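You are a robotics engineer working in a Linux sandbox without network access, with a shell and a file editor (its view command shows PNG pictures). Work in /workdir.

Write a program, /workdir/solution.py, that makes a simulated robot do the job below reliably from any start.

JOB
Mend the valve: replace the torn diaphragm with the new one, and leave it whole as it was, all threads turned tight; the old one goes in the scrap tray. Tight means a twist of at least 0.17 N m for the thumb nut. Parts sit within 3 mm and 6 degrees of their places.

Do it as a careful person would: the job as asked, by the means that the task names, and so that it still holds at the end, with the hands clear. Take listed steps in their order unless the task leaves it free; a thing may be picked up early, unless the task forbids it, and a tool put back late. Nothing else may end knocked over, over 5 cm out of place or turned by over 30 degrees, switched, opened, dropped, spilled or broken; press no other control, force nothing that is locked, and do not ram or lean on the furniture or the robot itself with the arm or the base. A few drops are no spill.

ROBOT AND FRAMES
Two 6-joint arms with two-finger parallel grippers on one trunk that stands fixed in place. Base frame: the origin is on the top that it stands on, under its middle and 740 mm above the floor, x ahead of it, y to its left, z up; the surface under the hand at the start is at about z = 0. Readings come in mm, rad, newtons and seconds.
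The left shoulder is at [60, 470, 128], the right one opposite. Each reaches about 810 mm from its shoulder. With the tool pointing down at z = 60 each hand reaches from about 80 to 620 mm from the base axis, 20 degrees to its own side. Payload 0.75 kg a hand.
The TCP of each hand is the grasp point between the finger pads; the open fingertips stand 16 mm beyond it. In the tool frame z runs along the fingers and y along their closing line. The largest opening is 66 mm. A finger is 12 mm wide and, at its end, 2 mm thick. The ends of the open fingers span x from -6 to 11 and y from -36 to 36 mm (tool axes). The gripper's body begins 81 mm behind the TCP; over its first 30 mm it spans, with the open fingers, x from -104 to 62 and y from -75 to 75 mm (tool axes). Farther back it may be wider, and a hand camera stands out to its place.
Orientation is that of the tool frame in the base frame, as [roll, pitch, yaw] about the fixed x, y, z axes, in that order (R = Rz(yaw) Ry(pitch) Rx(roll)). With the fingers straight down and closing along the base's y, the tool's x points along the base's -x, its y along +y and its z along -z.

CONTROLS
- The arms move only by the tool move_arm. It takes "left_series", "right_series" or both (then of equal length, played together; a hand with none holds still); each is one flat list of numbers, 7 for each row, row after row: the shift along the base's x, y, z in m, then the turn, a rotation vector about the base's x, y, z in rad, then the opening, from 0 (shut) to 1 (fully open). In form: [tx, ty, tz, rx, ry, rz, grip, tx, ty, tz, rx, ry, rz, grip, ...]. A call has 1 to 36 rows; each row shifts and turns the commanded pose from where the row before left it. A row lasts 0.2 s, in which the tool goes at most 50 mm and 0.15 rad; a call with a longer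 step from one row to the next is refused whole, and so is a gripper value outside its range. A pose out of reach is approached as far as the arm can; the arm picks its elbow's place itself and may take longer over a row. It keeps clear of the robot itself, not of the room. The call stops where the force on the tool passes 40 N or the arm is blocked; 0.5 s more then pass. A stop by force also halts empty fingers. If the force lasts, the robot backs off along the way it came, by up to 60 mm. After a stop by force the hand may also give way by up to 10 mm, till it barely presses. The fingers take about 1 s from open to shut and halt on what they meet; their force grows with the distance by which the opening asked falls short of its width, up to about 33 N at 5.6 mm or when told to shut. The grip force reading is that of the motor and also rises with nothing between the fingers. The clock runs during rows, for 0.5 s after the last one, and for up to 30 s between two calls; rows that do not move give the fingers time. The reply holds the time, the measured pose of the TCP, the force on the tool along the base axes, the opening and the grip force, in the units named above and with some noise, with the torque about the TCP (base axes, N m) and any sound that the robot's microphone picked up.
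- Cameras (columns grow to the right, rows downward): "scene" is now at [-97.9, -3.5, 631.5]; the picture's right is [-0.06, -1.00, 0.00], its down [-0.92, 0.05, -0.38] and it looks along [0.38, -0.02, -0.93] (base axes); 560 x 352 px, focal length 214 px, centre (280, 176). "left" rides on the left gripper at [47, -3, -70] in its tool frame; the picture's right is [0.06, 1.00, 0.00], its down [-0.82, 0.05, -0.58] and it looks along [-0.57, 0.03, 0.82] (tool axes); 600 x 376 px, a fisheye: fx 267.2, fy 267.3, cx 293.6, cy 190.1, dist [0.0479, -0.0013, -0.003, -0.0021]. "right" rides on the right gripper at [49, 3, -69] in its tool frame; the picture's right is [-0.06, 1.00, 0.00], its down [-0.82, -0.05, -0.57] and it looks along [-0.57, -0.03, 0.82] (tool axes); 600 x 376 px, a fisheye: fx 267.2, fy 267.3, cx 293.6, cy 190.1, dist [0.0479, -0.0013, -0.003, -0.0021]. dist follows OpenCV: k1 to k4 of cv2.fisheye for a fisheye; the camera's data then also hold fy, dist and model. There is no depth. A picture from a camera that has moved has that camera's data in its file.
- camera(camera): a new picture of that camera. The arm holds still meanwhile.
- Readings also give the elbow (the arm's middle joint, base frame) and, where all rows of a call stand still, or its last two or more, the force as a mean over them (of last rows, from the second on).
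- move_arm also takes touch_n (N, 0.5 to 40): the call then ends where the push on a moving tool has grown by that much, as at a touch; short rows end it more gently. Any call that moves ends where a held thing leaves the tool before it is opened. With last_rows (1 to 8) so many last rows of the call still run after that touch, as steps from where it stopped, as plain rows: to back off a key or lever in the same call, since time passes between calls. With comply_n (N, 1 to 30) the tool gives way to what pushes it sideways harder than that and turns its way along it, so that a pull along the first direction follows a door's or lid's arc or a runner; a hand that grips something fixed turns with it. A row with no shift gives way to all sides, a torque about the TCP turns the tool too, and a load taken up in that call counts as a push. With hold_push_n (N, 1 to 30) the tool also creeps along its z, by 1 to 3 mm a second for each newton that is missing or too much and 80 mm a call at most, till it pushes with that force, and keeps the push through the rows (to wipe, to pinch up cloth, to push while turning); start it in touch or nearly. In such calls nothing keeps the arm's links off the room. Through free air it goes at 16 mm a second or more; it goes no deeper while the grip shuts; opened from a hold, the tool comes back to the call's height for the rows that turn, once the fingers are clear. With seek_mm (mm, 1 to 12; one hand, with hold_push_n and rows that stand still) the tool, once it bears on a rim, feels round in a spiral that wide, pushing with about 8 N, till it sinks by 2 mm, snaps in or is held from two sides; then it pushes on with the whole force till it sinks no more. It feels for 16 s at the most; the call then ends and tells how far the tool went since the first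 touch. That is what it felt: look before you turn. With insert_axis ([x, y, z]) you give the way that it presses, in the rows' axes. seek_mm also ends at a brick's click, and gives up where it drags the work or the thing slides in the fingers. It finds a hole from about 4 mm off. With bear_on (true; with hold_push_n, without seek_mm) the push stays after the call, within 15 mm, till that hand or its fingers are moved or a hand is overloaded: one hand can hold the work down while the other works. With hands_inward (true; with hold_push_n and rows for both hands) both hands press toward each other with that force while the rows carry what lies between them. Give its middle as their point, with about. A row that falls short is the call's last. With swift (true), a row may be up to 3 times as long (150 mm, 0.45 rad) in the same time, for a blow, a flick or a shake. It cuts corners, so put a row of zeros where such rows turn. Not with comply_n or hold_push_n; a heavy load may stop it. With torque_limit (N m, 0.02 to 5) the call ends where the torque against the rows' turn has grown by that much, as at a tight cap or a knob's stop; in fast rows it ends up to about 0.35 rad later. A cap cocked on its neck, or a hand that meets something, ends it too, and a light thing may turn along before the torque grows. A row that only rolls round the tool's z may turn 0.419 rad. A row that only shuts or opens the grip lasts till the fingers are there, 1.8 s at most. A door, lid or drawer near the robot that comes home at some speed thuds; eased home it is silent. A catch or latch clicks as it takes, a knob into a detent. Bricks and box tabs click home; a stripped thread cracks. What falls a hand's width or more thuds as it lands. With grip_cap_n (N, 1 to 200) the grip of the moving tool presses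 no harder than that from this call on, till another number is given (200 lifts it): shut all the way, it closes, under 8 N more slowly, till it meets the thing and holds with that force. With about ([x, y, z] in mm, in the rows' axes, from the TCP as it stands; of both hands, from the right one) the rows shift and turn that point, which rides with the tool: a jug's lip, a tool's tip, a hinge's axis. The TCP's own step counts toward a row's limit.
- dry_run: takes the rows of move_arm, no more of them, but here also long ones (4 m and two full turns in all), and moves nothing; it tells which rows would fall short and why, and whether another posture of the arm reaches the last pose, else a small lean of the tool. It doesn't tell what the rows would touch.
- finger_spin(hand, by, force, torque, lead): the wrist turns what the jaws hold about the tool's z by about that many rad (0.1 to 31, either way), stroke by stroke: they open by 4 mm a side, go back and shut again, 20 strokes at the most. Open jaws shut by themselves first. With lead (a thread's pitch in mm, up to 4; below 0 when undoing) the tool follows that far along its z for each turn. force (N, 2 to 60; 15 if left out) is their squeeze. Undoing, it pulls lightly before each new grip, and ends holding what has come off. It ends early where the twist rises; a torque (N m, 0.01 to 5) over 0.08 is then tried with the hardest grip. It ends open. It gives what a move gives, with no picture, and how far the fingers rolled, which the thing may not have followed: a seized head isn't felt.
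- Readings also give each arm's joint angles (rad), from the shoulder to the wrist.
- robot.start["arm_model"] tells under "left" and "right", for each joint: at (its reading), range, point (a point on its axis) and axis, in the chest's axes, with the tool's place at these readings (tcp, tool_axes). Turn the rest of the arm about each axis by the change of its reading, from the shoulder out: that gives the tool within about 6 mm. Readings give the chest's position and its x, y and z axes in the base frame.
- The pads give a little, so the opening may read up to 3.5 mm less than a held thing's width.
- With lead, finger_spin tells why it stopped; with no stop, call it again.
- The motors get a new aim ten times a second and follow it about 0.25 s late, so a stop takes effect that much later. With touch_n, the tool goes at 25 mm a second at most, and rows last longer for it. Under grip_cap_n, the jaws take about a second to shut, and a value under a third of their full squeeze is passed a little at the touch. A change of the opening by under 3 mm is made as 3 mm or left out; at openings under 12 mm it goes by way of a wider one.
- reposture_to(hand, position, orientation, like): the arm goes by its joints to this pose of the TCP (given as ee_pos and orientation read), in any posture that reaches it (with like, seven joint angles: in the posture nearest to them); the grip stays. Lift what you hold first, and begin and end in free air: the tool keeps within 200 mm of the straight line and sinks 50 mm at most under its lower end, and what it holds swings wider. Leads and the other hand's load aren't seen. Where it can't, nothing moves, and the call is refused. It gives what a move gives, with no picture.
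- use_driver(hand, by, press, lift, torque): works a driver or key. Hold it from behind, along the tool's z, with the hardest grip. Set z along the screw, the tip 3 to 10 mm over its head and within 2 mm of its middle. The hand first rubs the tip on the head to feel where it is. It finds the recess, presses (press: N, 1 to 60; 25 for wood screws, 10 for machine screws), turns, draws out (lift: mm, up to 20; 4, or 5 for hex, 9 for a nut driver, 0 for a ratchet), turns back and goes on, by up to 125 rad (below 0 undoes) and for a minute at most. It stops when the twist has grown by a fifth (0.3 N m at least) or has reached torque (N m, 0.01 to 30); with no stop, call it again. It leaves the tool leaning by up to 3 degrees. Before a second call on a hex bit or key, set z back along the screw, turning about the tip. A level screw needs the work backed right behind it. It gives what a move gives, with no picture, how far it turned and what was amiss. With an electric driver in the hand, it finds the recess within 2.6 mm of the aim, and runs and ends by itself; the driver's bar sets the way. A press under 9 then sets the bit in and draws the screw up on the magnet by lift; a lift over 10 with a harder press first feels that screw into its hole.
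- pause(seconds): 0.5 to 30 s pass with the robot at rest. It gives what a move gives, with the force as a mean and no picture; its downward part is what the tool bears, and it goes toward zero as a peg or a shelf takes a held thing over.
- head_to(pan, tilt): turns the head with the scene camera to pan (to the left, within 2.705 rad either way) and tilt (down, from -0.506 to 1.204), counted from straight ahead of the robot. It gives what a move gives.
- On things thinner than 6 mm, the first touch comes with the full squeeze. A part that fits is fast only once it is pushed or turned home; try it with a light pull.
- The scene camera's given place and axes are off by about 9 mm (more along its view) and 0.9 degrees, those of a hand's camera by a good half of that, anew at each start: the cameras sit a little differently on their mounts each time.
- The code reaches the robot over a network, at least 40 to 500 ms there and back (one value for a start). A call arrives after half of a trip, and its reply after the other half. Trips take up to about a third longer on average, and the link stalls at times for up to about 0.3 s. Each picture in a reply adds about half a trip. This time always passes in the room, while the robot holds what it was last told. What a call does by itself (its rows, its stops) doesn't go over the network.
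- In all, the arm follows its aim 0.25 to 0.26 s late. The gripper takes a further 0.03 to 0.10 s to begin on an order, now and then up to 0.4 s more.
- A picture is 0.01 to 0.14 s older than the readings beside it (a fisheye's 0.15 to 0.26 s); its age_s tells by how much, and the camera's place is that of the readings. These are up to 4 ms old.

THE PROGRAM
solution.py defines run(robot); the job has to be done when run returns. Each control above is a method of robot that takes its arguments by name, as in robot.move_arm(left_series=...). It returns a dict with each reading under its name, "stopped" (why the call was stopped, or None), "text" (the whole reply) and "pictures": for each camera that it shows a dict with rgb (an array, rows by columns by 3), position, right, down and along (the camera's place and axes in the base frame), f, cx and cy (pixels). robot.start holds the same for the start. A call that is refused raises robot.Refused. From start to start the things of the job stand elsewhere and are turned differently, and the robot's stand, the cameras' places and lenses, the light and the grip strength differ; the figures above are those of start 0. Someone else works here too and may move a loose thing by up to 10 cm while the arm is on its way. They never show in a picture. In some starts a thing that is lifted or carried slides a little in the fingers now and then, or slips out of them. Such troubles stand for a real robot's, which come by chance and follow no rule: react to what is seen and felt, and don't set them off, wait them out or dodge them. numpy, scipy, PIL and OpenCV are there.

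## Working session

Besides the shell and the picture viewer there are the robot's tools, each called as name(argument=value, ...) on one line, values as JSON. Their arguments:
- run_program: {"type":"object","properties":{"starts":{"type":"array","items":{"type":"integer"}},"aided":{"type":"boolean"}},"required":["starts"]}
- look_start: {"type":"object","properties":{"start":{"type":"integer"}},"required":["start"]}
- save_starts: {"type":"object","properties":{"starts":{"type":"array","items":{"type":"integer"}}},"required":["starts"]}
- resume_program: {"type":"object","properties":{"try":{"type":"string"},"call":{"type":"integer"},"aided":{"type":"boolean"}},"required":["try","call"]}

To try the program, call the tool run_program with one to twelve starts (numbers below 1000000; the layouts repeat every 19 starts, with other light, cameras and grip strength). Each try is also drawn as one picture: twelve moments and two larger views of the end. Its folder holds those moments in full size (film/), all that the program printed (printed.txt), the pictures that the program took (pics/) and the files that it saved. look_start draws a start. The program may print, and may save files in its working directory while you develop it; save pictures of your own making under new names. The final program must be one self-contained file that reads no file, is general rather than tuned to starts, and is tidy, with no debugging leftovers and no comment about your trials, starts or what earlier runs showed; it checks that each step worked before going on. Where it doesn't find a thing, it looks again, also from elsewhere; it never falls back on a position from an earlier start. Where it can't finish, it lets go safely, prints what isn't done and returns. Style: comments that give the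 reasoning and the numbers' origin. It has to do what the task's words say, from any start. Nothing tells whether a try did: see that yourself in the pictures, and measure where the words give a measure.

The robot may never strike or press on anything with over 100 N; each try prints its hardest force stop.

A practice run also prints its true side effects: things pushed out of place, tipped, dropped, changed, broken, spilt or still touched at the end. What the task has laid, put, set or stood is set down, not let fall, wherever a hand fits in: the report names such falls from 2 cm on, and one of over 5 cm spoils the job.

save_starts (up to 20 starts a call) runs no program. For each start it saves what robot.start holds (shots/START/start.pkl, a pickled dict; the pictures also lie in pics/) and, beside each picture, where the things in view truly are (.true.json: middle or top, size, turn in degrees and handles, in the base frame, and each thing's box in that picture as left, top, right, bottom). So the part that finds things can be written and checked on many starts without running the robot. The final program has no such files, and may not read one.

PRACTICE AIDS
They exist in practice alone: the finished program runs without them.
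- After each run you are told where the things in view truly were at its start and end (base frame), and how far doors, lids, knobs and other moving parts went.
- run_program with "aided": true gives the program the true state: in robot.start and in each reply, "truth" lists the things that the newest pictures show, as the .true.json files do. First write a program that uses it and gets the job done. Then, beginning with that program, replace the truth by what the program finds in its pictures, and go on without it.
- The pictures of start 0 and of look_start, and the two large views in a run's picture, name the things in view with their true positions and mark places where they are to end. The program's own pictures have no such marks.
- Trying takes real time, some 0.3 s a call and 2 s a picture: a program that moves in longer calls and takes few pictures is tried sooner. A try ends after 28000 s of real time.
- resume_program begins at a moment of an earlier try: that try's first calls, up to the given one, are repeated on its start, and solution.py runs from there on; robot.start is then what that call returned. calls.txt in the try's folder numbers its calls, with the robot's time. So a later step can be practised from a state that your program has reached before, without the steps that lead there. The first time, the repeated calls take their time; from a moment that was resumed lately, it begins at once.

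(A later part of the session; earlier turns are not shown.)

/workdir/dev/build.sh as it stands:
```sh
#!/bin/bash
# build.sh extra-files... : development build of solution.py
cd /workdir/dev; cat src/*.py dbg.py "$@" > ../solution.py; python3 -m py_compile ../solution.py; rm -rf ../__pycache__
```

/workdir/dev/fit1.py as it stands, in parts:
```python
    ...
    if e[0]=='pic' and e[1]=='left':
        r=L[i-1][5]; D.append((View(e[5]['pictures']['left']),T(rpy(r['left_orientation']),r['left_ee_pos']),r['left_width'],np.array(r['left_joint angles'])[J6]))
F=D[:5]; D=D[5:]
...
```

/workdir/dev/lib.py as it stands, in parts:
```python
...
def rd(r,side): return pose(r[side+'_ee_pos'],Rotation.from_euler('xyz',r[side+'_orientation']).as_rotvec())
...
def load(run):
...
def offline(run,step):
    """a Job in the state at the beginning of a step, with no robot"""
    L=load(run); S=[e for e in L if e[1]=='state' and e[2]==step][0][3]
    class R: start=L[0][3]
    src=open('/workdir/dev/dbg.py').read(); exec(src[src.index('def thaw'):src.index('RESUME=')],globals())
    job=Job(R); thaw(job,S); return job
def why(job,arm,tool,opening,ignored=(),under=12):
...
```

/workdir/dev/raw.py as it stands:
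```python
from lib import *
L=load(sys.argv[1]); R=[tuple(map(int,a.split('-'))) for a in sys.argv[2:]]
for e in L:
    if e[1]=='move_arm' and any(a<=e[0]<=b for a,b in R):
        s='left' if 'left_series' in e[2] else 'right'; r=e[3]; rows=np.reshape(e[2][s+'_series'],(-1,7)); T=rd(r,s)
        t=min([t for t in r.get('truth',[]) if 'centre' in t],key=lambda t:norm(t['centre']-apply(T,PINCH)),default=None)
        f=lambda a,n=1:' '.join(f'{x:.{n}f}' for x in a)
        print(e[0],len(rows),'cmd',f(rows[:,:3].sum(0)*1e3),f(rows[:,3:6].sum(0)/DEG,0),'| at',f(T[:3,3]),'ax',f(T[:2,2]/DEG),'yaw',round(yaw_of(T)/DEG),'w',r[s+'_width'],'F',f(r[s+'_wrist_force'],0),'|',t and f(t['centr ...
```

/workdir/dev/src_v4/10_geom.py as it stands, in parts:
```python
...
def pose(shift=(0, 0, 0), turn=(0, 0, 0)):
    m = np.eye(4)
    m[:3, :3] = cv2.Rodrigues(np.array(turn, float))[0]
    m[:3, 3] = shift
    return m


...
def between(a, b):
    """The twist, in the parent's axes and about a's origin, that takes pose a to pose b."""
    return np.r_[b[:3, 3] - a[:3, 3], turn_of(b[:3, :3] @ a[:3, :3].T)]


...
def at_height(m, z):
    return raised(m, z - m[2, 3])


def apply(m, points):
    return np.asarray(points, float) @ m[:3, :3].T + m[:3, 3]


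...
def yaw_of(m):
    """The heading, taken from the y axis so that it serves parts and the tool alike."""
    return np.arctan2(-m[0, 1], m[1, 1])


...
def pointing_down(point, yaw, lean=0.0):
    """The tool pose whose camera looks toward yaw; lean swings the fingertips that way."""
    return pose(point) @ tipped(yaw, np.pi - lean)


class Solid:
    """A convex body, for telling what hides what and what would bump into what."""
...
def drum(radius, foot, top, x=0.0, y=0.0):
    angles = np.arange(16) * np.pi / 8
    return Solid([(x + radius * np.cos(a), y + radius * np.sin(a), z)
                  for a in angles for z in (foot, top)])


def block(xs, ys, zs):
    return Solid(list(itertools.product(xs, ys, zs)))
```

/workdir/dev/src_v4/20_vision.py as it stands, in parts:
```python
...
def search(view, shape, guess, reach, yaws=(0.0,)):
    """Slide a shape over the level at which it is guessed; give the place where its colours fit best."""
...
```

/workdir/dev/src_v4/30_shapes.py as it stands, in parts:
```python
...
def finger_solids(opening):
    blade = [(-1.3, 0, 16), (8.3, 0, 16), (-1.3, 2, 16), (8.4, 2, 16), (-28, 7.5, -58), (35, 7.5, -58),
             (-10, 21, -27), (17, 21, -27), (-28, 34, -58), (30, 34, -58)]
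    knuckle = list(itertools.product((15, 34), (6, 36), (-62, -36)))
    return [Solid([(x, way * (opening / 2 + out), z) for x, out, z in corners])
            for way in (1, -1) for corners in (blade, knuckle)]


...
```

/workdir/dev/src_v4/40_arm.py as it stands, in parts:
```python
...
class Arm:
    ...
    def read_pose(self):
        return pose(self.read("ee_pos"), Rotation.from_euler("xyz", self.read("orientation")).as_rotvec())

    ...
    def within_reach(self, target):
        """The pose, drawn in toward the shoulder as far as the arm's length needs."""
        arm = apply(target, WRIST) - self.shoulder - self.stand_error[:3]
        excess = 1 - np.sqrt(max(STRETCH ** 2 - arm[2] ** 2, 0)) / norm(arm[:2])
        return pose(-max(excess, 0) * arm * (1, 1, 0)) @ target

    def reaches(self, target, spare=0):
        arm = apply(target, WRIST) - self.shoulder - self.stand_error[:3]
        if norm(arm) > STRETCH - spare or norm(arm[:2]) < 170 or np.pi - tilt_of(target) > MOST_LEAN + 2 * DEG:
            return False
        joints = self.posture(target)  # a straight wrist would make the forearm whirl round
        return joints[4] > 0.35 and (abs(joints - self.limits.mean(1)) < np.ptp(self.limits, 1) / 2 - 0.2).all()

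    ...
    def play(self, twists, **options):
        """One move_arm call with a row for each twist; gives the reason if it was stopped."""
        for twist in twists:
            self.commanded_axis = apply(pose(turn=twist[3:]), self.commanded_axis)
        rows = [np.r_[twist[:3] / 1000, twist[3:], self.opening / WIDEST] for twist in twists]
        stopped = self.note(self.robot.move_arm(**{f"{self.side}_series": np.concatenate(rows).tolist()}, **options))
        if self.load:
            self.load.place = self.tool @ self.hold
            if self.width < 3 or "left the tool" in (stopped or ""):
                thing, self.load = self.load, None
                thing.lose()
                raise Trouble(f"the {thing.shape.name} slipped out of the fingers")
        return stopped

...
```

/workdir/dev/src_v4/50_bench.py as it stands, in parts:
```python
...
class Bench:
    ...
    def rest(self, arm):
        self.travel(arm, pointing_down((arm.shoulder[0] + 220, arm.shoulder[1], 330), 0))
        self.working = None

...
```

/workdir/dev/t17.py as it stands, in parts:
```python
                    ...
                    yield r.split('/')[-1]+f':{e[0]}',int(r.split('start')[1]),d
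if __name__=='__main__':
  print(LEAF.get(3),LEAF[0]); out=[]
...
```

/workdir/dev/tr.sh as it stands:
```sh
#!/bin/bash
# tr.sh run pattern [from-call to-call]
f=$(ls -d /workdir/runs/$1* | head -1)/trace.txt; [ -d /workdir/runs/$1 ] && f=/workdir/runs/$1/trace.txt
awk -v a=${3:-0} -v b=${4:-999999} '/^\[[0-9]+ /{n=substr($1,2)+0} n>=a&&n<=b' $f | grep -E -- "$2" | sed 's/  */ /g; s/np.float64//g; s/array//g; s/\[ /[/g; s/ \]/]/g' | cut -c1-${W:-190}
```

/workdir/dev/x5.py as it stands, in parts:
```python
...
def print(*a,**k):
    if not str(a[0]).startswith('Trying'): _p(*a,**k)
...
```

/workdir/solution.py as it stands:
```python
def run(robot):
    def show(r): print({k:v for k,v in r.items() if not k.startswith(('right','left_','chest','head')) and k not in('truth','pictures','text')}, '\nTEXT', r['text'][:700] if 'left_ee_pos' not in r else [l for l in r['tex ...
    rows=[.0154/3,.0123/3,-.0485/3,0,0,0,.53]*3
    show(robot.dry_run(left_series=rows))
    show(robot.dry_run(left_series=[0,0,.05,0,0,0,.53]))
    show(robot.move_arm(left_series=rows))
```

```bash
cd /workdir/dev && cat > t16.py <<'E'
from lib import *
import re
for r,R in (('035_start109',[(177,185),(195,195),(223,225)]),('031_start41',[(601,604)]),('035_start117',[(198,200),(208,210)]),('035_start106',[(961,963)])):
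    print(r); L=load(r)
    for e in L:
        if e[1]=='move_arm' and any(a<=e[0]<=b for a,b in R):
            s='left' if 'left_series' in e[2] else 'right'; rows=np.reshape(e[2][s+'_series'],(-1,7)); T=rd(e[3],s)
            print(e[0],len(rows),(rows[:,:3].sum(0)*1e3).round(),(rows[:,3:6].sum(0)/DEG).round(),'at',T[:3,3].round(),round(yaw_of(T)/DEG),np.array(e[3][s+'_joint angles'])[JOINTS],[re.sub(r' \(1 is.*?\)|short by','',v) for k,v in e[3].items() if 'out of reach' in k])
print(offline('035_start109',1).arm.limits.T)
E
python3 t16.py | sed 's/  */ /g; s/\. / /g; s/\.\]/]/g'
```

```text
035_start109
178 25 [ 8 32 354] [-1 0 1] at [ 9 169 348] 51 [ 1.81 0.04 1.13 -0.14 2.19 2.63] ['row 20 (row 20: joint 5 at its end; 10.0 mm and 0.0 rad)']
179 33 [-4 2 60] [ 24 21 -204] at [ 8 172 374] -44 [1.62 0.01 1.07 0.23 2.19 0.98] ['row 16 (row 16: joint 5 at its end; 4.0 mm and 0.122 rad)']
180 22 [ -11 -21 -309] [ 25 -3 -110] at [ 4 162 217] -100 [ 1.74 0.17 1.48 0.02 1.99 -0.02] ["row 12 (row 12: the arm would meet the robot's body; 15.0 mm and 0.087 rad)"]
181 13 [ -7 -10 -172] [ 11 -9 -53] at [ 4 161 216] -100 [ 1.74 0.17 1.48 0.02 1.99 -0.02] ["row 1 (row 1: the arm would meet the robot's body; 14.0 mm and 0.087 rad)"]
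183 20 [-187 -16 -25] [ 10 -11 -47] at [ 4 161 216] -100 [ 1.74 0.17 1.48 0.02 1.99 -0.02] ["row 1 (row 1: the arm would meet the robot's body; 10.0 mm and 0.052 rad)"]
184 20 [-187 -16 -25] [ 10 -11 -47] at [ 4 161 216] -100 [ 1.74 0.17 1.48 0.02 1.99 -0.02] ["row 1 (row 1: the arm would meet the robot's body; 10.0 mm and 0.052 rad)"]
185 20 [-187 -16 -25] [ 10 -11 -47] at [ 4 161 216] -100 [ 1.74 0.17 1.48 0.02 1.99 -0.02] ["row 1 (row 1: the arm would meet the robot's body; 10.0 mm and 0.052 rad)"]
195 27 [ 16 4 -201] [ 11 -9 -53] at [ 4 162 216] -100 [ 1.74 0.17 1.48 0.02 1.99 -0.02] ["row 1 (row 1: the arm would meet the robot's body; 8.0 mm and 0.035 rad)"]
224 25 [ 7 16 351] [-0 -0 1] at [ -7 156 272] -152 [ 2.03 0.22 1.32 -0.5 2.19 -0.81] ['row 16 (row 16: joint 5 at its end; 12.0 mm and 0.0 rad)']
225 24 [ 47 85 130] [-73 11 105] at [ 41 242 414] -45 [ 2.3 -0.49 1.59 -0.82 1.89 1.17] []
031_start41
602 20 [-17 -56 273] [ 0 0 -3] at [186 -64 339] 91 [ 1.29 0.44 0.55 -0.07 2.2 -0.33] ['row 19 (row 19: joint 5 at its end; 5.0 mm and 0.0 rad)']
603 15 [ 98 -407 -12] [ 2 -3 -90] at [ 282 -473 329] 1 [ 0.04 -0.4 1.63 -0.06 1.91 -0 ] []
604 20 [-194 -513 -5] [-11 19 60] at [ 89 -39 317] 61 [1.41 0.43 0.7 0.26 1.72 2.56] []
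035_start117
199 19 [-13 -69 248] [ 1 1 -3] at [ 64 -120 378] -167 [ 1.44 0.16 0.85 0.25 2.19 -1.78] ['row 17 (row 17: joint 5 at its end; 8.0 mm and 0.0 rad)']
200 22 [-83 9 19] [ 3 0 -170] at [ -15 -113 397] 29 [ 1.93 0.21 0.71 -0.36 2.19 1.22] ['row 21 (row 21: joint 5 at its end; 4.0 mm and 0.087 rad)']
209 24 [ 3 -7 331] [-1 -1 -4] at [-27 -95 390] 24 [ 1.95 0.29 0.64 -0.37 2.19 1.32] ['row 23 (row 23: joint 5 at its end; 5.0 mm and 0.0 rad)']
210 12 [ 226 -202 -2] [-4 0 59] at [ 200 -297 390] 82 [ 0.79 -0.43 1.44 0.12 1.93 -0.6 ] []
035_start106
961 5 [ 0 -0 56] [ 0 -0 0] at [ 204 -100 94] 78 [1.26 0.7 0.98 0.2 1.21 2.58] []
962 33 [190 138 -4] [ -9 -8 -231] at [264 -58 114] 6 [1.13 1.05 0.24 0.21 1.92 1.3 ] ['row 11 (row 11: the arm is stretched; 7.0 mm and 0.122 rad)']
963 23 [130 93 -30] [ -15 -3 -159] at [392 36 82] -153 [ 0.86 0.87 0.7 0.15 1.68 -1.8 ] []
[[-3.05 -1.82 0.03 -3.05 -1.83 -3.05]
 [ 3.05 1.22 3.11 3.05 2.2 3.05]]
```

```bash
cd /workdir/dev && cat > x8.py <<'E'
def run(robot):
    import re
    job=Job(robot); out=[]; rng=np.random.default_rng(0)
    for arm in job.arms: arm.go(arm.within_reach(at_height(arm.tool,340))); job.rest(arm)
    arm=job.arms[0]; arm.go(pointing_down((250,300,280),-0.7)); here=arm.read_pose()
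    while len(out)<700:
        mast=len(out)%2; c=np.array([0,0,0.]) if mast else np.array([60,470,0.])
        a=rng.uniform(-20,200)*DEG if mast else rng.uniform(-200,30)*DEG; u=np.array([np.cos(a),np.sin(a),0])
        z=rng.choice([20,20,rng.uniform(20,260)]) if mast else rng.choice([20,20,rng.uniform(20,120)])
        start=pointing_down(c+u*(260 if mast else 330)+(0,0,z),rng.uniform(-np.pi,np.pi),rng.choice([0,1,1])*rng.uniform(-42,42)*DEG); end=pose(-u*250)@start
        if not arm.reaches(start): continue
        path=arm.path(here,start,400); path=[path[i] for i in sorted(set(np.linspace(0,len(path)-1,5).round().astype(int)))]+[end]
        rows=[np.r_[t[:3]/1000,t[3:],35/66] for t in (between(p,q) for p,q in zip(path,path[1:]))]
        out.append((mast,start,end,len(rows),robot.dry_run(left_series=np.concatenate(rows).tolist())['text']))
    pickle.dump(out,open('guard.pkl','wb'))
E
./build.sh x8.py
```

```text
(no output)
```

run_program(starts=[106], aided=true)

```text
start 106: the program ran to its end; ended at 184 s after 707 calls; force stops 0; side effects: none; picture: runs/037_start106/film.png
truly, at the start (base frame, mm): new diaphragm middle [384.0, 24.0, 12.0], turned 97.0 degrees; valve bonnet middle [260.0, 100.0, 106.0], turned -90.0 degrees; thumb nut middle [218.0, 142.0, 85.0], turned -90.0 degrees; thumb nut middle [302.0, 142.0, 85.0], turned -90.0 degrees; thumb nut middle [218.0, 58.0, 85.0], turned -90.0 degrees; thumb nut middle [302.0, 58.0, 85.0], turned -90.0 degrees; scrap tray top [197.0, -118.0, 4.0], turned 83.0 degrees; scrap tray middle [197.0, -118.0, 11.0], turned 83.0 degrees; leaflet middle [556.0, 108.0, 133.0], turned -90.0 degrees
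truly, at the end (base frame, mm): new diaphragm middle [384.0, 24.0, 12.0], turned 97.0 degrees; valve bonnet middle [260.0, 100.0, 106.0], turned -90.0 degrees; thumb nut middle [218.0, 142.0, 85.0], turned -90.0 degrees; thumb nut middle [302.0, 142.0, 85.0], turned -90.0 degrees; thumb nut middle [218.0, 58.0, 85.0], turned -90.0 degrees; thumb nut middle [302.0, 58.0, 85.0], turned -90.0 degrees; scrap tray top [197.0, -118.0, 4.0], turned 83.0 degrees; leaflet middle [556.0, 108.0, 133.0], turned -90.0 degrees
```

```bash
cd /workdir/dev && cat > t21.py <<'E'
from lib import *
import re,collections
D=pickle.load(open('/workdir/runs/037_start106/guard.pkl','rb')); job=offline('035_start106',1); arm=job.arms[0]; job.stand.place=np.eye(4)
print(collections.Counter(re.sub(r'[\d.-]+(, \d)*','#',d[4])[27:200] for d in D).most_common(7))
B=[]
for mast,s,e,n,t in D:
    m=re.search(rf"\(row {n}: the arm would meet the robot's body; short by ([\d.]+)",t)
    if m: B.append((mast,pose((s-e)[:3,3]*float(m[1])/250)@e,(s-e)[:3,3]/250,float(m[1])))
print(len(B),collections.Counter(b[3] for b in B).most_common(30))
if __name__=='__main__':
  for mast in(0,1):
    G=collections.defaultdict(list)
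    for m,tool,u,sh in B:
        if m==mast:
            g=min([w for w in why(job,arm,tool,35,[],300) if w[0]=='Stand'],key=lambda w:w[3]); G[g[1],g[2][:4] if g[2][0]=='f' else g[2]].append(g[3])
    for k in sorted(G): print(k,len(G[k]),np.percentile(G[k],[0,25,50,75,100]))
E
python3 t21.py
```

```text
[(" row # (row #: the arm would meet the robot's body; short by # mm and # rad; no clear posture reaches the last pose from here)", 642), (" row # (row #: the arm would meet the robot's body; short by # mm and # rad; no clear posture reaches the last pose from here; it does with the tool turned by [###] rad abou", 26), ('', 11), (" row # (row #: the arm would meet the robot's body; short by # mm and # rad; no clear posture reaches the last pose from here; it does with the tool turned by [##, #] rad ab", 6), (' row # (row #: joint # at its end (# is at the shoulder); short by # mm and # rad; no clear posture reaches the last pose from here)', 6), (" row # (row #: the arm would meet the robot's body; short by # mm and # rad; no clear posture reaches the last pose from here; it does with the tool turned by [#, ##] rad ab", 5), (" row # (row #: the arm would meet the robot's body; short by # mm and # rad; another posture of the arm reaches the last pose)", 3)]
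667 [(98.0, 22), (103.0, 21), (96.0, 19), (95.0, 17), (100.0, 17), (94.0, 16), (86.0, 15), (99.0, 14), (75.0, 14), (90.0, 13), (85.0, 13), (91.0, 12), (72.0, 12), (97.0, 12), (101.0, 12), (84.0, 11), (92.0, 10), (102.0, 10), (114.0, 9), (66.0, 9), (78.0, 9), (82.0, 9), (73.0, 9), (105.0, 9), (87.0, 8), (83.0, 8), (67.0, 8), (77.0, 8), (79.0, 8), (108.0, 8)]
(3, 'fing') 75 [-9. 11. 18. 23. 39.]
(3, 'hand1') 1 [7. 7. 7. 7. 7.]
(3, 'hand2') 2 [ 3.    4.75  6.5   8.25 10.  ]
(4, 'fing') 25 [-27. -18.   4.  16.  43.]
(4, 'hand0') 84 [-6. 15. 22. 25. 36.]
(4, 'hand1') 54 [-35. -16.   0.   6.  19.]
(4, 'hand2') 47 [-48.   -7.5  -2.    4.   21. ]
(5, 'fing') 42 [-9.  5. 11. 18. 34.]
(5, 'hand0') 3 [ 3.   4.   5.  10.5 16. ]
(5, 'hand1') 2 [ 0.   3.5  7.  10.5 14. ]
(5, 'hand2') 6 [-21.    -9.75  15.    15.75  24.  ]
(0, 'fing') 35 [-10.   -5.    0.    3.5  18. ]
(0, 'hand0') 3 [-4. -4. -4.  0.  4.]
(0, 'hand1') 2 [-10.    -8.25  -6.5   -4.75  -3.  ]
(0, 'hand2') 2 [-31.   -28.75 -26.5  -24.25 -22.  ]
(1, 'fing') 4 [-10.    -9.25  -8.5   -7.25  -5.  ]
(1, 'hand0') 64 [-16.  -1.   0.   3.  14.]
(1, 'hand1') 25 [-44. -14. -13.  -8.   5.]
(1, 'hand2') 31 [-32.  -26.  -23.  -18.5   4. ]
(2, 'fing') 7 [-19.   -6.5  -3.   -2.    6. ]
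(2, 'hand0') 43 [-40.  -12.5  -7.   -0.5   5. ]
(2, 'hand1') 71 [-48.  -24.  -16.   -5.5   3. ]
(2, 'hand2') 10 [-34.   -31.75 -29.5  -24.75   1.  ]
(2, 'hand3') 29 [-36. -29. -22. -11.   0.]
```

```bash
cd /workdir/dev && cat > t22.py <<'E'
from t21 import *
from scipy.optimize import minimize
own=[HAND[0],HAND[3]]+finger_solids(35)[::2]
T=[b[1] for b in B if not b[0]]
def gaps(S,parts=own): return np.array([[min(max(o.gap(apply(t,s.corners)),s.gap(apply(inv(t),o.corners))) for o in S) for s in parts] for t in T])
def make(p):
    r,h,r2,h2,bx,by,bh,r3,h3=p
    return [Solid(np.vstack([drum(r,0,h,60,470).corners,drum(r2,0,h2,60,470).corners,block((bx,0),(470-by,470+by),(0,bh)).corners])),drum(r3,0,h3,60,470)]
p0=np.array([108,18,75,80,-150,55,60,75,150.])
g=gaps(make(p0)); print(np.percentile(g.min(1),[0,5,25,50,75,95,100]))
for k in range(4): print(k,(g.argmin(1)==k).sum(),np.percentile(g.min(1)[g.argmin(1)==k],[0,25,50,75,100]) if (g.argmin(1)==k).any() else '')
# tip distance from the foot's axis at the boundary, low poses
R=[(round(np.arctan2(t[1,3]-470,t[0,3]-60)/DEG/30)*30,norm(apply(t,PINCH)[:2]-(60,470))) for t in T if t[2,3]<21]
for a in sorted(set(r[0] for r in R)): print(a,np.sort([round(r[1]) for r in R if r[0]==a])[:5])
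E
python3 t22.py | tail -n +3
```

```text
[-27.45  -6.44   9.66  20.42  26.03  33.23  63.43]
0 152 [-21.69  17.13  23.31  26.43  63.43]
1 28 [-4.73  7.07 23.36 31.61 55.09]
2 68 [-27.45   9.1   16.72  24.4   39.69]
3 93 [-25.89   4.84  14.03  23.56  39.74]
-150 [155 157 158 159 164]
-120 [107 126 127 133 134]
-90 [112 128 128 132 133]
-60 [130 132 134 141 152]
-30 [108 129 141 144 149]
0 [105 140 151 152 160]
30 [106 108 127 150 153]
```

```bash
cd /workdir/dev && W=200 ./tr.sh 035_start117 'stopped' | grep -v "torque\|left the tool\|twist" | head -5; n=$(grep -n "STEP 7" ../runs/035_start106/trace.txt | head -1); echo $n; W=150 ./tr.sh 035_start106 'carrier|lower|measure|settle|hold|travel' 925 962; python3 raw.py 035_start106 950-960 | cut -c1-120
```

```text
[802 1340s] reply move_arm {'stopped': 'stopped in row 1 (right hand): the force on the tool passed its limit at 40 N (the readings are from after the stop); the commanded pose is now the measured one
[897 1497s] reply move_arm {'stopped': 'stopped in row 2 (right hand): it sank and bears again, or is held from two sides; the commanded pose is now the measured one', 'the right tool went since the f
570:[920 1529s] === STEP 7 put the torn diaphragm in the scrap tray cpu 101.563
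[925 1538s] settle 1 [0.31 0.9 -0.24 -0.52 0.12 0.18]
[932 1546s] settle 6 [0. -0.12 -0.19 0.26 -0.01 -0.32]
[935 1550s] hold torn diaphragm [0.97 -0.34 0.32 0.52 0.12 -0.18] 0.872 [-1.09 -0.31 25.83] TRUE [260 98 109] yaw -89.0 tilt 0 mine [260.7 97.6 108.8]
[935 1550s] travel left [192.59 -124.37 63.1] 80.934 heights [131, 131, 63]
[940 1559s] hold torn diaphragm [-0.43 0.09 0.75 -0.06 -0.33 -0.3] 0.848 [-1.52 -0.22 26.59] TRUE [201 -125 51] yaw 53.0 tilt 0 mine [198.9 -124.8 51.
[940 1559s] measure scrap tray [-4.37 1.84 0.11 0.27 0.15 0.28] 1.0 [186.94 -131.81 0.11] TRUE [196 -124 11] yaw 82.0 tilt 0 mine [197.5 -125.4 11.]
[943 1564s] settle 3 [-0.26 -0.33 -1.06 -0.2 0.43 -0.03]
[943 1564s] lower 0.0 0.0 [188.51 -122.16]
[944 1565s] lower 1.739 -0.2 [188.42 -122.16]
[945 1566s] lower 2.971 -0.2 [187.94 -121.97]
[946 1567s] lower 4.075 0.2 [187.84 -121.87]
[947 1568s] lower 7.879 -0.2 [188.82 -121.03]
[948 1570s] lower 9.022 0.7 [188.52 -121.62]
[949 1571s] lower 9.022 1.3 [188.52 -121.62]
[950 1572s] lower 9.17 1.7 [188.63 -122.6]
[951 1573s] lower 9.17 3.1 [188.63 -122.6]
[952 1574s] lower 9.193 5.2 [188.72 -123.]
[953 1575s] lower 9.193 6.4 [188.72 -123.]
[954 1576s] lower 9.33 6.8 [189.02 -123.78]
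[955 1578s] lower 9.43 8.6 [189.02 -123.88]
[956 1579s] lower 9.546 11.8 [189.13 -124.27]
[959 1582s] measure torn diaphragm [-0.61 2.88 -0.16 0.13 0.64 0.] 0.967 [187.28 -130.42 3.84] TRUE [196 -123 16] yaw 52.0 tilt 0 mine [194.1 -125.1 1
[960 1582s] carrier left 172.0 1007.171
[960 1582s] travel left [381.53 16.01 55.83] -150.423 heights [96, 96, 56]
950 2 cmd -0.1 0.3 -2.0 0 0 0 | at 204.8 -102.0 27.3 ax -5.0 -19.1 yaw 78 w 10.5 F -1 1 2 | 196 -124 16 52 1
951 2 cmd -0.1 0.3 -2.0 0 0 0 | at 204.8 -102.0 27.3 ax -5.0 -19.1 yaw 78 w 10.5 F -0 1 3 | 196 -124 16 52 1
952 2 cmd -0.1 0.3 -2.0 0 0 0 | at 204.9 -102.4 27.3 ax -5.0 -19.0 yaw 78 w 10.5 F -0 5 6 | 196 -124 16 52 1
953 2 cmd -0.1 0.3 -2.0 0 0 0 | at 204.9 -102.4 27.3 ax -5.0 -19.0 yaw 78 w 10.5 F -0 2 7 | 196 -124 16 52 1
954 2 cmd -0.1 0.3 -2.0 0 0 0 | at 205.2 -103.2 27.1 ax -4.9 -19.3 yaw 78 w 10.5 F -0 0 7 | 196 -125 16 52 0
955 2 cmd -0.1 0.3 -2.0 0 0 0 | at 205.2 -103.3 27.0 ax -4.9 -19.3 yaw 78 w 10.5 F 1 2 9 | 196 -125 16 52 0
956 2 cmd -0.1 0.3 -2.0 0 0 0 | at 205.3 -103.7 26.9 ax -5.0 -19.2 yaw 78 w 10.5 F -1 8 12 | 196 -125 16 52 0
957 2 cmd 0.0 0.0 0.0 0 0 0 | at 204.2 -103.3 23.1 ax -5.1 -18.9 yaw 78 w 21.9 F -2 3 8 | 197 -126 14 52 0
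958 6 cmd 0.5 -0.9 47.2 -1 -0 0 | at 202.5 -97.1 38.6 ax -6.0 -16.4 yaw 78 w 22.4 F 1 -1 -1 | 196 -123 16 52 0
```

```bash
cd /workdir/dev; ls; wc -l src/*.py; cat build.sh
```

```text
base0.py
build.sh
dbg.py
dr.py
e1.py
ed.py
final.py
fit1.py
fit2.py
fit3.py
fit4.py
kin.py
lib.py
mont.py
mv.py
plot1.py
raw.py
res.py
res14_8.py
resume.py
slips.py
src
src_v1
src_v2
src_v3
src_v4
st.py
t1.py
t10.py
t11.py
t12.py
t13.py
t14.py
t15.py
t16.py
t17.py
t18.py
t19.py
t2.py
t20.py
t21.py
t22.py
t3.py
t4.py
t5.py
t6.py
t7.py
t8.py
t9.py
tr.sh
vis0.py
when.py
x0.py
x1.py
x2.py
x3.py
x4.py
x5.py
x6.py
x7.py
x8.py
   10 src/00_head.py
  128 src/10_geom.py
  253 src/20_vision.py
  244 src/30_shapes.py
  246 src/40_arm.py
  425 src/50_bench.py
  188 src/60_handling.py
  333 src/70_job.py
 1827 total
#!/bin/bash
# build.sh extra-files... : development build of solution.py
cd /workdir/dev; cat src/*.py dbg.py "$@" > ../solution.py; python3 -m py_compile ../solution.py; rm -rf ../__pycache__
```

```bash
cd /workdir/dev; cat src/00_head.py src/10_geom.py src/40_arm.py
```

```text
"""Mend the sprinkler valve.

Undo the four thumb nuts, lift off the bonnet and the spring, put the torn diaphragm in the scrap tray,
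put in the new one, and build the valve up again with every nut tight.

Everything is found by laying the outlines of simple shapes on the edges in pictures. The arms' readings
are off by millimetres and degrees, so the valve, which is screwed down, also serves as the landmark from
which each hand's camera tells where that hand truly is. Each step looks at what it has done; a part that
has slipped or been moved is searched for, stood upright and taken again.
"""
import contextlib
import functools
import itertools

import cv2
import numpy as np
from scipy.ndimage import gaussian_filter1d
from scipy.optimize import least_squares
from scipy.spatial import ConvexHull
from scipy.spatial.transform import Rotation


class Trouble(Exception):
    """A step did not work."""


# ------------------------------------------------------------------ poses
# A pose is a 4 x 4 matrix in mm; a twist is a shift followed by a rotation vector.

DEG = np.pi / 180
inv = np.linalg.inv
norm = np.linalg.norm


def pose(shift=(0, 0, 0), turn=(0, 0, 0)):
    m = np.eye(4)
    m[:3, :3] = cv2.Rodrigues(np.array(turn, float))[0]
    m[:3, 3] = shift
    return m


def frame(origin, axes):
    return pose(origin, Rotation.from_matrix(axes).as_rotvec())


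def turn_of(m):
    return Rotation.from_matrix(m[:3, :3]).as_rotvec()


def between(a, b):
    """The twist, in the parent's axes and about a's origin, that takes pose a to pose b."""
    return np.r_[b[:3, 3] - a[:3, 3], turn_of(b[:3, :3] @ a[:3, :3].T)]


def moved(m, twist):
    out = pose(turn=twist[3:]) @ m
    out[:3, 3] = m[:3, 3] + twist[:3]
    return out


def raised(m, by):
    return pose((0, 0, by)) @ m


def backed(tool, rise):
    """The tool, drawn back along its fingers till it is this much higher."""
    return tool @ pose((0, 0, rise / tool[2, 2]))


def at_height(m, z):
    return raised(m, z - m[2, 3])


def apply(m, points):
    return np.asarray(points, float) @ m[:3, :3].T + m[:3, 3]


def upright(x, y, z=0.0, yaw=0.0):
    return pose((x, y, z), (0, 0, yaw))


def yaw_of(m):
    """The heading, taken from the y axis so that it serves parts and the tool alike."""
    return np.arctan2(-m[0, 1], m[1, 1])


def tilt_of(m):
    return np.arccos(np.clip(m[2, 2], -1, 1))


def wrap(angle, period=2 * np.pi):
    return (angle + period / 2) % period - period / 2


def tipped(yaw, tilt):
    return upright(0, 0, 0, yaw) @ pose(turn=(0, tilt, 0))


def pointing_down(point, yaw, lean=0.0):
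    """The tool pose whose camera looks toward yaw; lean swings the fingertips that way."""
    return pose(point) @ tipped(yaw, np.pi - lean)


class Solid:
    """A convex body, for telling what hides what and what would bump into what."""

    def __init__(self, corners):
        self.corners = np.array(corners, float)
        self.planes = np.unique(ConvexHull(self.corners).equations.round(5), axis=0)

    def entry(self, eye, points, margin=0.0):
        """How far (0 to 1) along each line from eye to a point the body is met; inf if not."""
        start = self.planes[:, :3] @ eye + self.planes[:, 3] - margin
        slope = (points - eye) @ self.planes[:, :3].T + 1e-9
        cross = -start / slope
        enter = np.where(slope < 0, cross, 0).max(1)
        leave = np.where(slope > 0, cross, 1).min(1)
        return np.where(enter < leave, enter, np.inf)

    def gap(self, corners):
        """The widest gap between one of the faces and a body with these corners; negative if there is none."""
        return (corners @ self.planes[:, :3].T + self.planes[:, 3]).min(0).max()


def corners_of(shape, place):
    return apply(place, np.vstack([solid.corners for solid in shape.solids]))


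def drum(radius, foot, top, x=0.0, y=0.0):
    angles = np.arange(16) * np.pi / 8
    return Solid([(x + radius * np.cos(a), y + radius * np.sin(a), z)
                  for a in angles for z in (foot, top)])


def block(xs, ys, zs):
    return Solid(list(itertools.product(xs, ys, zs)))


# -------------------------------------------------------------------- arms

JOINTS = [0, 1, 3, 4, 5, 6]  # the third of the seven readings is a fixed joint
# Friction, from creeping each joint to and fro (rad): how far the command must lead before the
# joint follows, and how far off it lands once it has broken loose.
SLACK = np.array([3, 10, 6, 4, 5, 3]) * 1e-3
SCATTER = np.array([1, 3, 1.6, 2.5, 2.5, 2]) * 1e-3
STILL = np.zeros(6)
UP = np.eye(6)[2]
FINE = np.array([0.5, 0.5, 1.2, 0.7 * DEG, 0.7 * DEG, 0.7 * DEG])
WRIST = (0, 0, -200)  # in the tool frame
LIMB = 303.0  # the length of the upper arm, and of the forearm
STRETCH = 2 * LIMB - 18  # from shoulder to wrist, with the elbow still a little bent
MOST_LEAN = 42 * DEG  # at 50 degrees the hand's housing would be down at the fingertips' level
MOST_ROLL = 170 * DEG  # the last joint's stop comes at 175 degrees


class Arm:
    """One arm. Its poses are true ones: the readings plus the errors that its camera has shown."""

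    def __init__(self, robot, side):
        self.robot, self.side, self.reading = robot, side, robot.start
        model = robot.start["arm_model"][side]
        chest = frame(robot.start["chest position"], np.array(robot.start["chest axes"]).T)
        self.zero = np.array(model["at"])[JOINTS]
        self.limits = np.array(model["range"])[JOINTS]
        self.points = apply(chest, model["point"])[JOINTS]
        axes = np.array(model["axis"])[JOINTS] @ chest[:3, :3].T
        self.axes = axes / norm(axes, axis=1, keepdims=True)
        self.zero_tool = chest @ frame(model["tcp"], np.array(model["tool_axes"]).T)
        self.shoulder = self.points[1]
        self.roll_sense = -np.sign(self.axes[5] @ self.zero_tool[:3, 2])  # the arms mirror each other
        self.given_mount = inv(self.read_pose()) @ View(robot.start["pictures"][side]).pose
        self.mount = self.given_mount
        self.fixes = []  # (joint readings, true tool pose) from each good look at the valve
        self.joint_error = np.zeros(6)
        self.stand_error = np.zeros(6)
        self.local_error = np.zeros(6)  # what the nearest fix showed beyond these two
        self.opening = WIDEST
        self.load, self.hold = None, None  # the thing in the fingers, and its pose in the tool frame
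        self.lead = np.zeros(6)  # where in its slack each joint's command is thought to be
        self.joints = self.zero
        # The robot starts commanded straight down and sags by under a degree from there.
        self.commanded_axis = np.array([0.0, 0.0, -1.0])
        self.note(robot.start)

    def read(self, name):
        return np.array(self.reading[f"{self.side}_{name}"], float)

    @property
    def width(self):
        return float(self.read("width"))

    def read_pose(self):
        return pose(self.read("ee_pos"), Rotation.from_euler("xyz", self.read("orientation")).as_rotvec())

    def note(self, reply):
        self.reading = reply
        self.joints = self.solve(self.read_pose(), self.read("joint angles")[JOINTS])
        axis = self.read_pose()[:3, 2]
        if reply.get("stopped") or norm(axis - self.commanded_axis) > 0.08:  # a stop resets the command
            self.commanded_axis, self.lead = axis, np.zeros(6)
        return reply.get("stopped")

    def chain(self, joints):
        """The tool's pose and the Jacobian at these joint angles."""
        link, axes, points = np.eye(4), [], []
        for axis, point, angle in zip(self.axes, self.points, joints - self.zero):
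            axes.append(link[:3, :3] @ axis)
            points.append(apply(link, point))
            link = link @ pose(point, axis * angle) @ pose(-point)
        tool = link @ self.zero_tool
        return tool, np.c_[np.cross(axes, tool[:3, 3] - points), axes].T

    def solve(self, target, joints):
        """The joint angles near these that give the pose, or come closest to it."""
        weight = np.array([1, 1, 1, 200, 200, 200])
        for _ in range(40):
            tool, jacobian = self.chain(joints)
            error, jacobian = between(tool, target) * weight, jacobian * weight[:, None]
            if norm(error) < 0.01:
                break
            step = np.linalg.solve(jacobian.T @ jacobian + 20 * np.eye(6), jacobian.T @ error)
            joints = joints + step / max(1, abs(step).max() / 0.4)
        return joints

    def modelled(self, joints):
        return moved(self.chain(joints + self.joint_error)[0], self.stand_error)

    @property
    def tool(self):
        return moved(self.modelled(self.joints), self.local_error)

    def learn(self, true_tool):
        """Fit an offset of each joint and a shift of the stand to all the fixes so far."""
        self.fixes = [fix for fix in self.fixes if norm(fix[0] - self.joints) > 0.1] + [(self.joints, true_tool)]
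        expected = np.array([0.03, 0.02, 0.02, 0.05, 0.05, 0.05, 15, 15, 5])
        noise = np.array([0.7, 0.7, 0.7, 0.005, 0.005, 0.005])
        for _ in range(2):
            errors = np.r_[self.joint_error, self.stand_error[:3]]
            slopes = [np.c_[self.chain(joints + self.joint_error)[1], np.eye(6, 3)] / noise[:, None]
                      for joints, _ in self.fixes]
            misfits = [between(self.modelled(joints), tool) / noise for joints, tool in self.fixes]
            errors += np.linalg.lstsq(np.vstack(slopes + [np.diag(1 / expected)]),
                                      np.concatenate(misfits + [-errors / expected]), rcond=None)[0]
            self.joint_error, self.stand_error = errors[:6], np.r_[errors[6:], 0, 0, 0]
        self.recall(self.joints)

    def recall(self, joints):
        if self.fixes:
            joints, tool = min(self.fixes, key=lambda fix: norm((fix[0] - joints) * (3, 3, 3, 1, 1, 1)))
            self.local_error = between(self.modelled(joints), tool)

    def bearing(self, point):
        return np.arctan2(point[1] - self.shoulder[1], point[0] - self.shoulder[0])

    def heading(self, tool):
        """The tool's yaw, counted so that it is continuous over the wrist's range."""
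        bearing = self.bearing(apply(tool, WRIST))
        return bearing + wrap(yaw_of(tool) - bearing)

    def posture(self, target):
        """The joint readings at which the tool would truly be at the target."""
        bearing = self.bearing(apply(target, WRIST))
        waist = self.zero[0] + self.axes[0, 2] * wrap(bearing - self.bearing(apply(self.zero_tool, WRIST)))
        roll = self.roll_sense * (self.heading(target) - bearing)
        target = moved(target, -self.stand_error - self.local_error)
        return self.solve(target, np.array([waist, 0.3, 1.3, 0, 1.4, roll])) - self.joint_error

    def forearm(self, tool):
        """The frame at the wrist whose x points away from the elbow."""
        wrist = apply(tool, WRIST)
        arm = wrist - self.shoulder
        slope = np.arccos(min(norm(arm) / (2 * LIMB), 1)) - np.arctan2(arm[2], norm(arm[:2]))
        return pose(wrist) @ tipped(self.bearing(wrist), slope)

    def within_reach(self, target):
        """The pose, drawn in toward the shoulder as far as the arm's length needs."""
        arm = apply(target, WRIST) - self.shoulder - self.stand_error[:3]
        excess = 1 - np.sqrt(max(STRETCH ** 2 - arm[2] ** 2, 0)) / norm(arm[:2])
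        return pose(-max(excess, 0) * arm * (1, 1, 0)) @ target

    def reaches(self, target, spare=0):
        arm = apply(target, WRIST) - self.shoulder - self.stand_error[:3]
        if norm(arm) > STRETCH - spare or norm(arm[:2]) < 170 or np.pi - tilt_of(target) > MOST_LEAN + 2 * DEG:
            return False
        joints = self.posture(target)  # a straight wrist would make the forearm whirl round
        return joints[4] > 0.35 and (abs(joints - self.limits.mean(1)) < np.ptp(self.limits, 1) / 2 - 0.2).all()

    def path(self, start, end, pace):
        """Poses along a straight line, pace mm and at most the allowed 0.15 rad apart."""
        spin = self.heading(end) - self.heading(start)
        way = between(moved(start, np.r_[0, 0, 0, 0, 0, spin]), end)
        count = int(max(norm(way[:3]) / pace, (abs(spin) + norm(way[3:])) / 0.145)) + 1
        own_tilt = end[:3, :3].T @ way[3:]
        return [moved(start, np.r_[way[:3], 0, 0, spin] * k) @ pose(turn=own_tilt * k)
                for k in np.linspace(0, 1, count + 1)]

    def play(self, twists, **options):
        """One move_arm call with a row for each twist; gives the reason if it was stopped."""
        for twist in twists:
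            self.commanded_axis = apply(pose(turn=twist[3:]), self.commanded_axis)
        rows = [np.r_[twist[:3] / 1000, twist[3:], self.opening / WIDEST] for twist in twists]
        stopped = self.note(self.robot.move_arm(**{f"{self.side}_series": np.concatenate(rows).tolist()}, **options))
        if self.load:
            self.load.place = self.tool @ self.hold
            if self.width < 3 or "left the tool" in (stopped or ""):
                thing, self.load = self.load, None
                thing.lose()
                raise Trouble(f"the {thing.shape.name} slipped out of the fingers")
        return stopped

    def grip(self, opening):
        self.opening = opening
        self.play([STILL] * 2)
        return self.width

    def roll(self, angle, step=0.41, **options):
        """Let the fingers get to their opening, then turn the last joint alone, anticlockwise seen from above."""
        count, before = int(abs(angle) / step) + 1, self.read_pose()
        stopped = self.play([STILL] + [np.r_[0, 0, 0, -self.commanded_axis * angle / count]] * count, **options)
        if self.opening and not stopped:  # a free hand that wobbles shows how far off the axis was
            wobble, chord = complex(*(self.read_pose() - before)[:2, 2]), 1 - np.exp(-1j * angle)
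            off = wobble * chord.conjugate() / (abs(chord) ** 2 + 0.5)
            self.commanded_axis = self.commanded_axis + (off.real, off.imag, 0)
            self.commanded_axis /= norm(self.commanded_axis)
        return stopped

    def shift(self, change, pace):
        """Move the command by these joint angles, along a straight line, pace mm a row."""
        path = self.path(self.chain(self.joints)[0], self.chain(self.joints + change)[0], pace)
        twists = [between(a, b) for a, b in zip(path, path[1:])] + [STILL]  # pictures are 0.26 s old
        self.lead = np.clip(self.lead + change, -SLACK, SLACK)
        return any(self.play(twists[first:first + 36]) for first in range(0, len(twists), 36))

    def past_slack(self, change, chosen):
        return change + 0.7 * (np.sign(change) * SLACK - self.lead) * chosen

    def go(self, target, pace=30):
        change = self.posture(target) - self.joints
        if self.shift(self.past_slack(change, abs(change) > SLACK), pace):
            raise Trouble(f"the {self.side} arm was stopped: {self.reading['stopped']}")

    def settle(self, target, tolerance=FINE, tries=12):
        """Nudge the tool onto the target, moving only those joints that help more than they scatter."""
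        for attempt in range(tries + 1):
            error = between(self.tool, target) / tolerance
            if abs(error).max() < 1 or attempt == tries:
                break
            jacobian = self.chain(self.joints)[1] / tolerance[:, None]
            plans = []
            for chosen in np.array(list(itertools.product((False, True), repeat=6))[1:]):
                change = np.zeros(6)
                change[chosen] = np.linalg.lstsq(jacobian[:, chosen], error, rcond=None)[0]
                cost = ((error - jacobian @ change) ** 2).sum() + 0.5 * ((jacobian * SCATTER)[:, chosen] ** 2).sum()
                plans.append((cost, self.past_slack(change, chosen)))
            # Free joints show up to 7 N of friction; more means that the hand bears on something.
            if self.shift(min(plans, key=lambda plan: plan[0])[1], 10) or norm(self.read("wrist_force")) > 12:
                break
        TRACE("settle", attempt, dg(error * tolerance))
        return abs(error).max() < 1

    def lower(self, free, most):
        """Sink by most mm, or till something bears the hand once it has sunk by free mm.

        The shoulder is about level with the work, so turning it alone moves the fingers straight
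        down, while the other joints stay stuck where they were settled.
        """
        top, force = self.tool[2, 3], self.read("wrist_force")[2]
        for _ in range(int(most / 2) + 10):
            sunk, push = top - self.tool[2, 3], self.read("wrist_force")[2] - force
            TRACE("  lower", sunk, push, self.tool[:2, 3])
            # Taking up the shoulder's friction reads as about 5 N.
            if sunk > most or push > (9 if sunk > free else 22):
                break
            if self.shift(np.eye(6)[1] * -2 / self.chain(self.joints)[1][2, 1], 10):
                break
        return top - self.tool[2, 3]

    def look(self):
        view = View(self.robot.camera(camera=self.side)["pictures"][self.side])
        view.pose = self.tool @ self.mount
        view.fingers = view.hiding = [(inv(self.mount), solid) for solid in finger_solids(round(self.width))]
        return view
```

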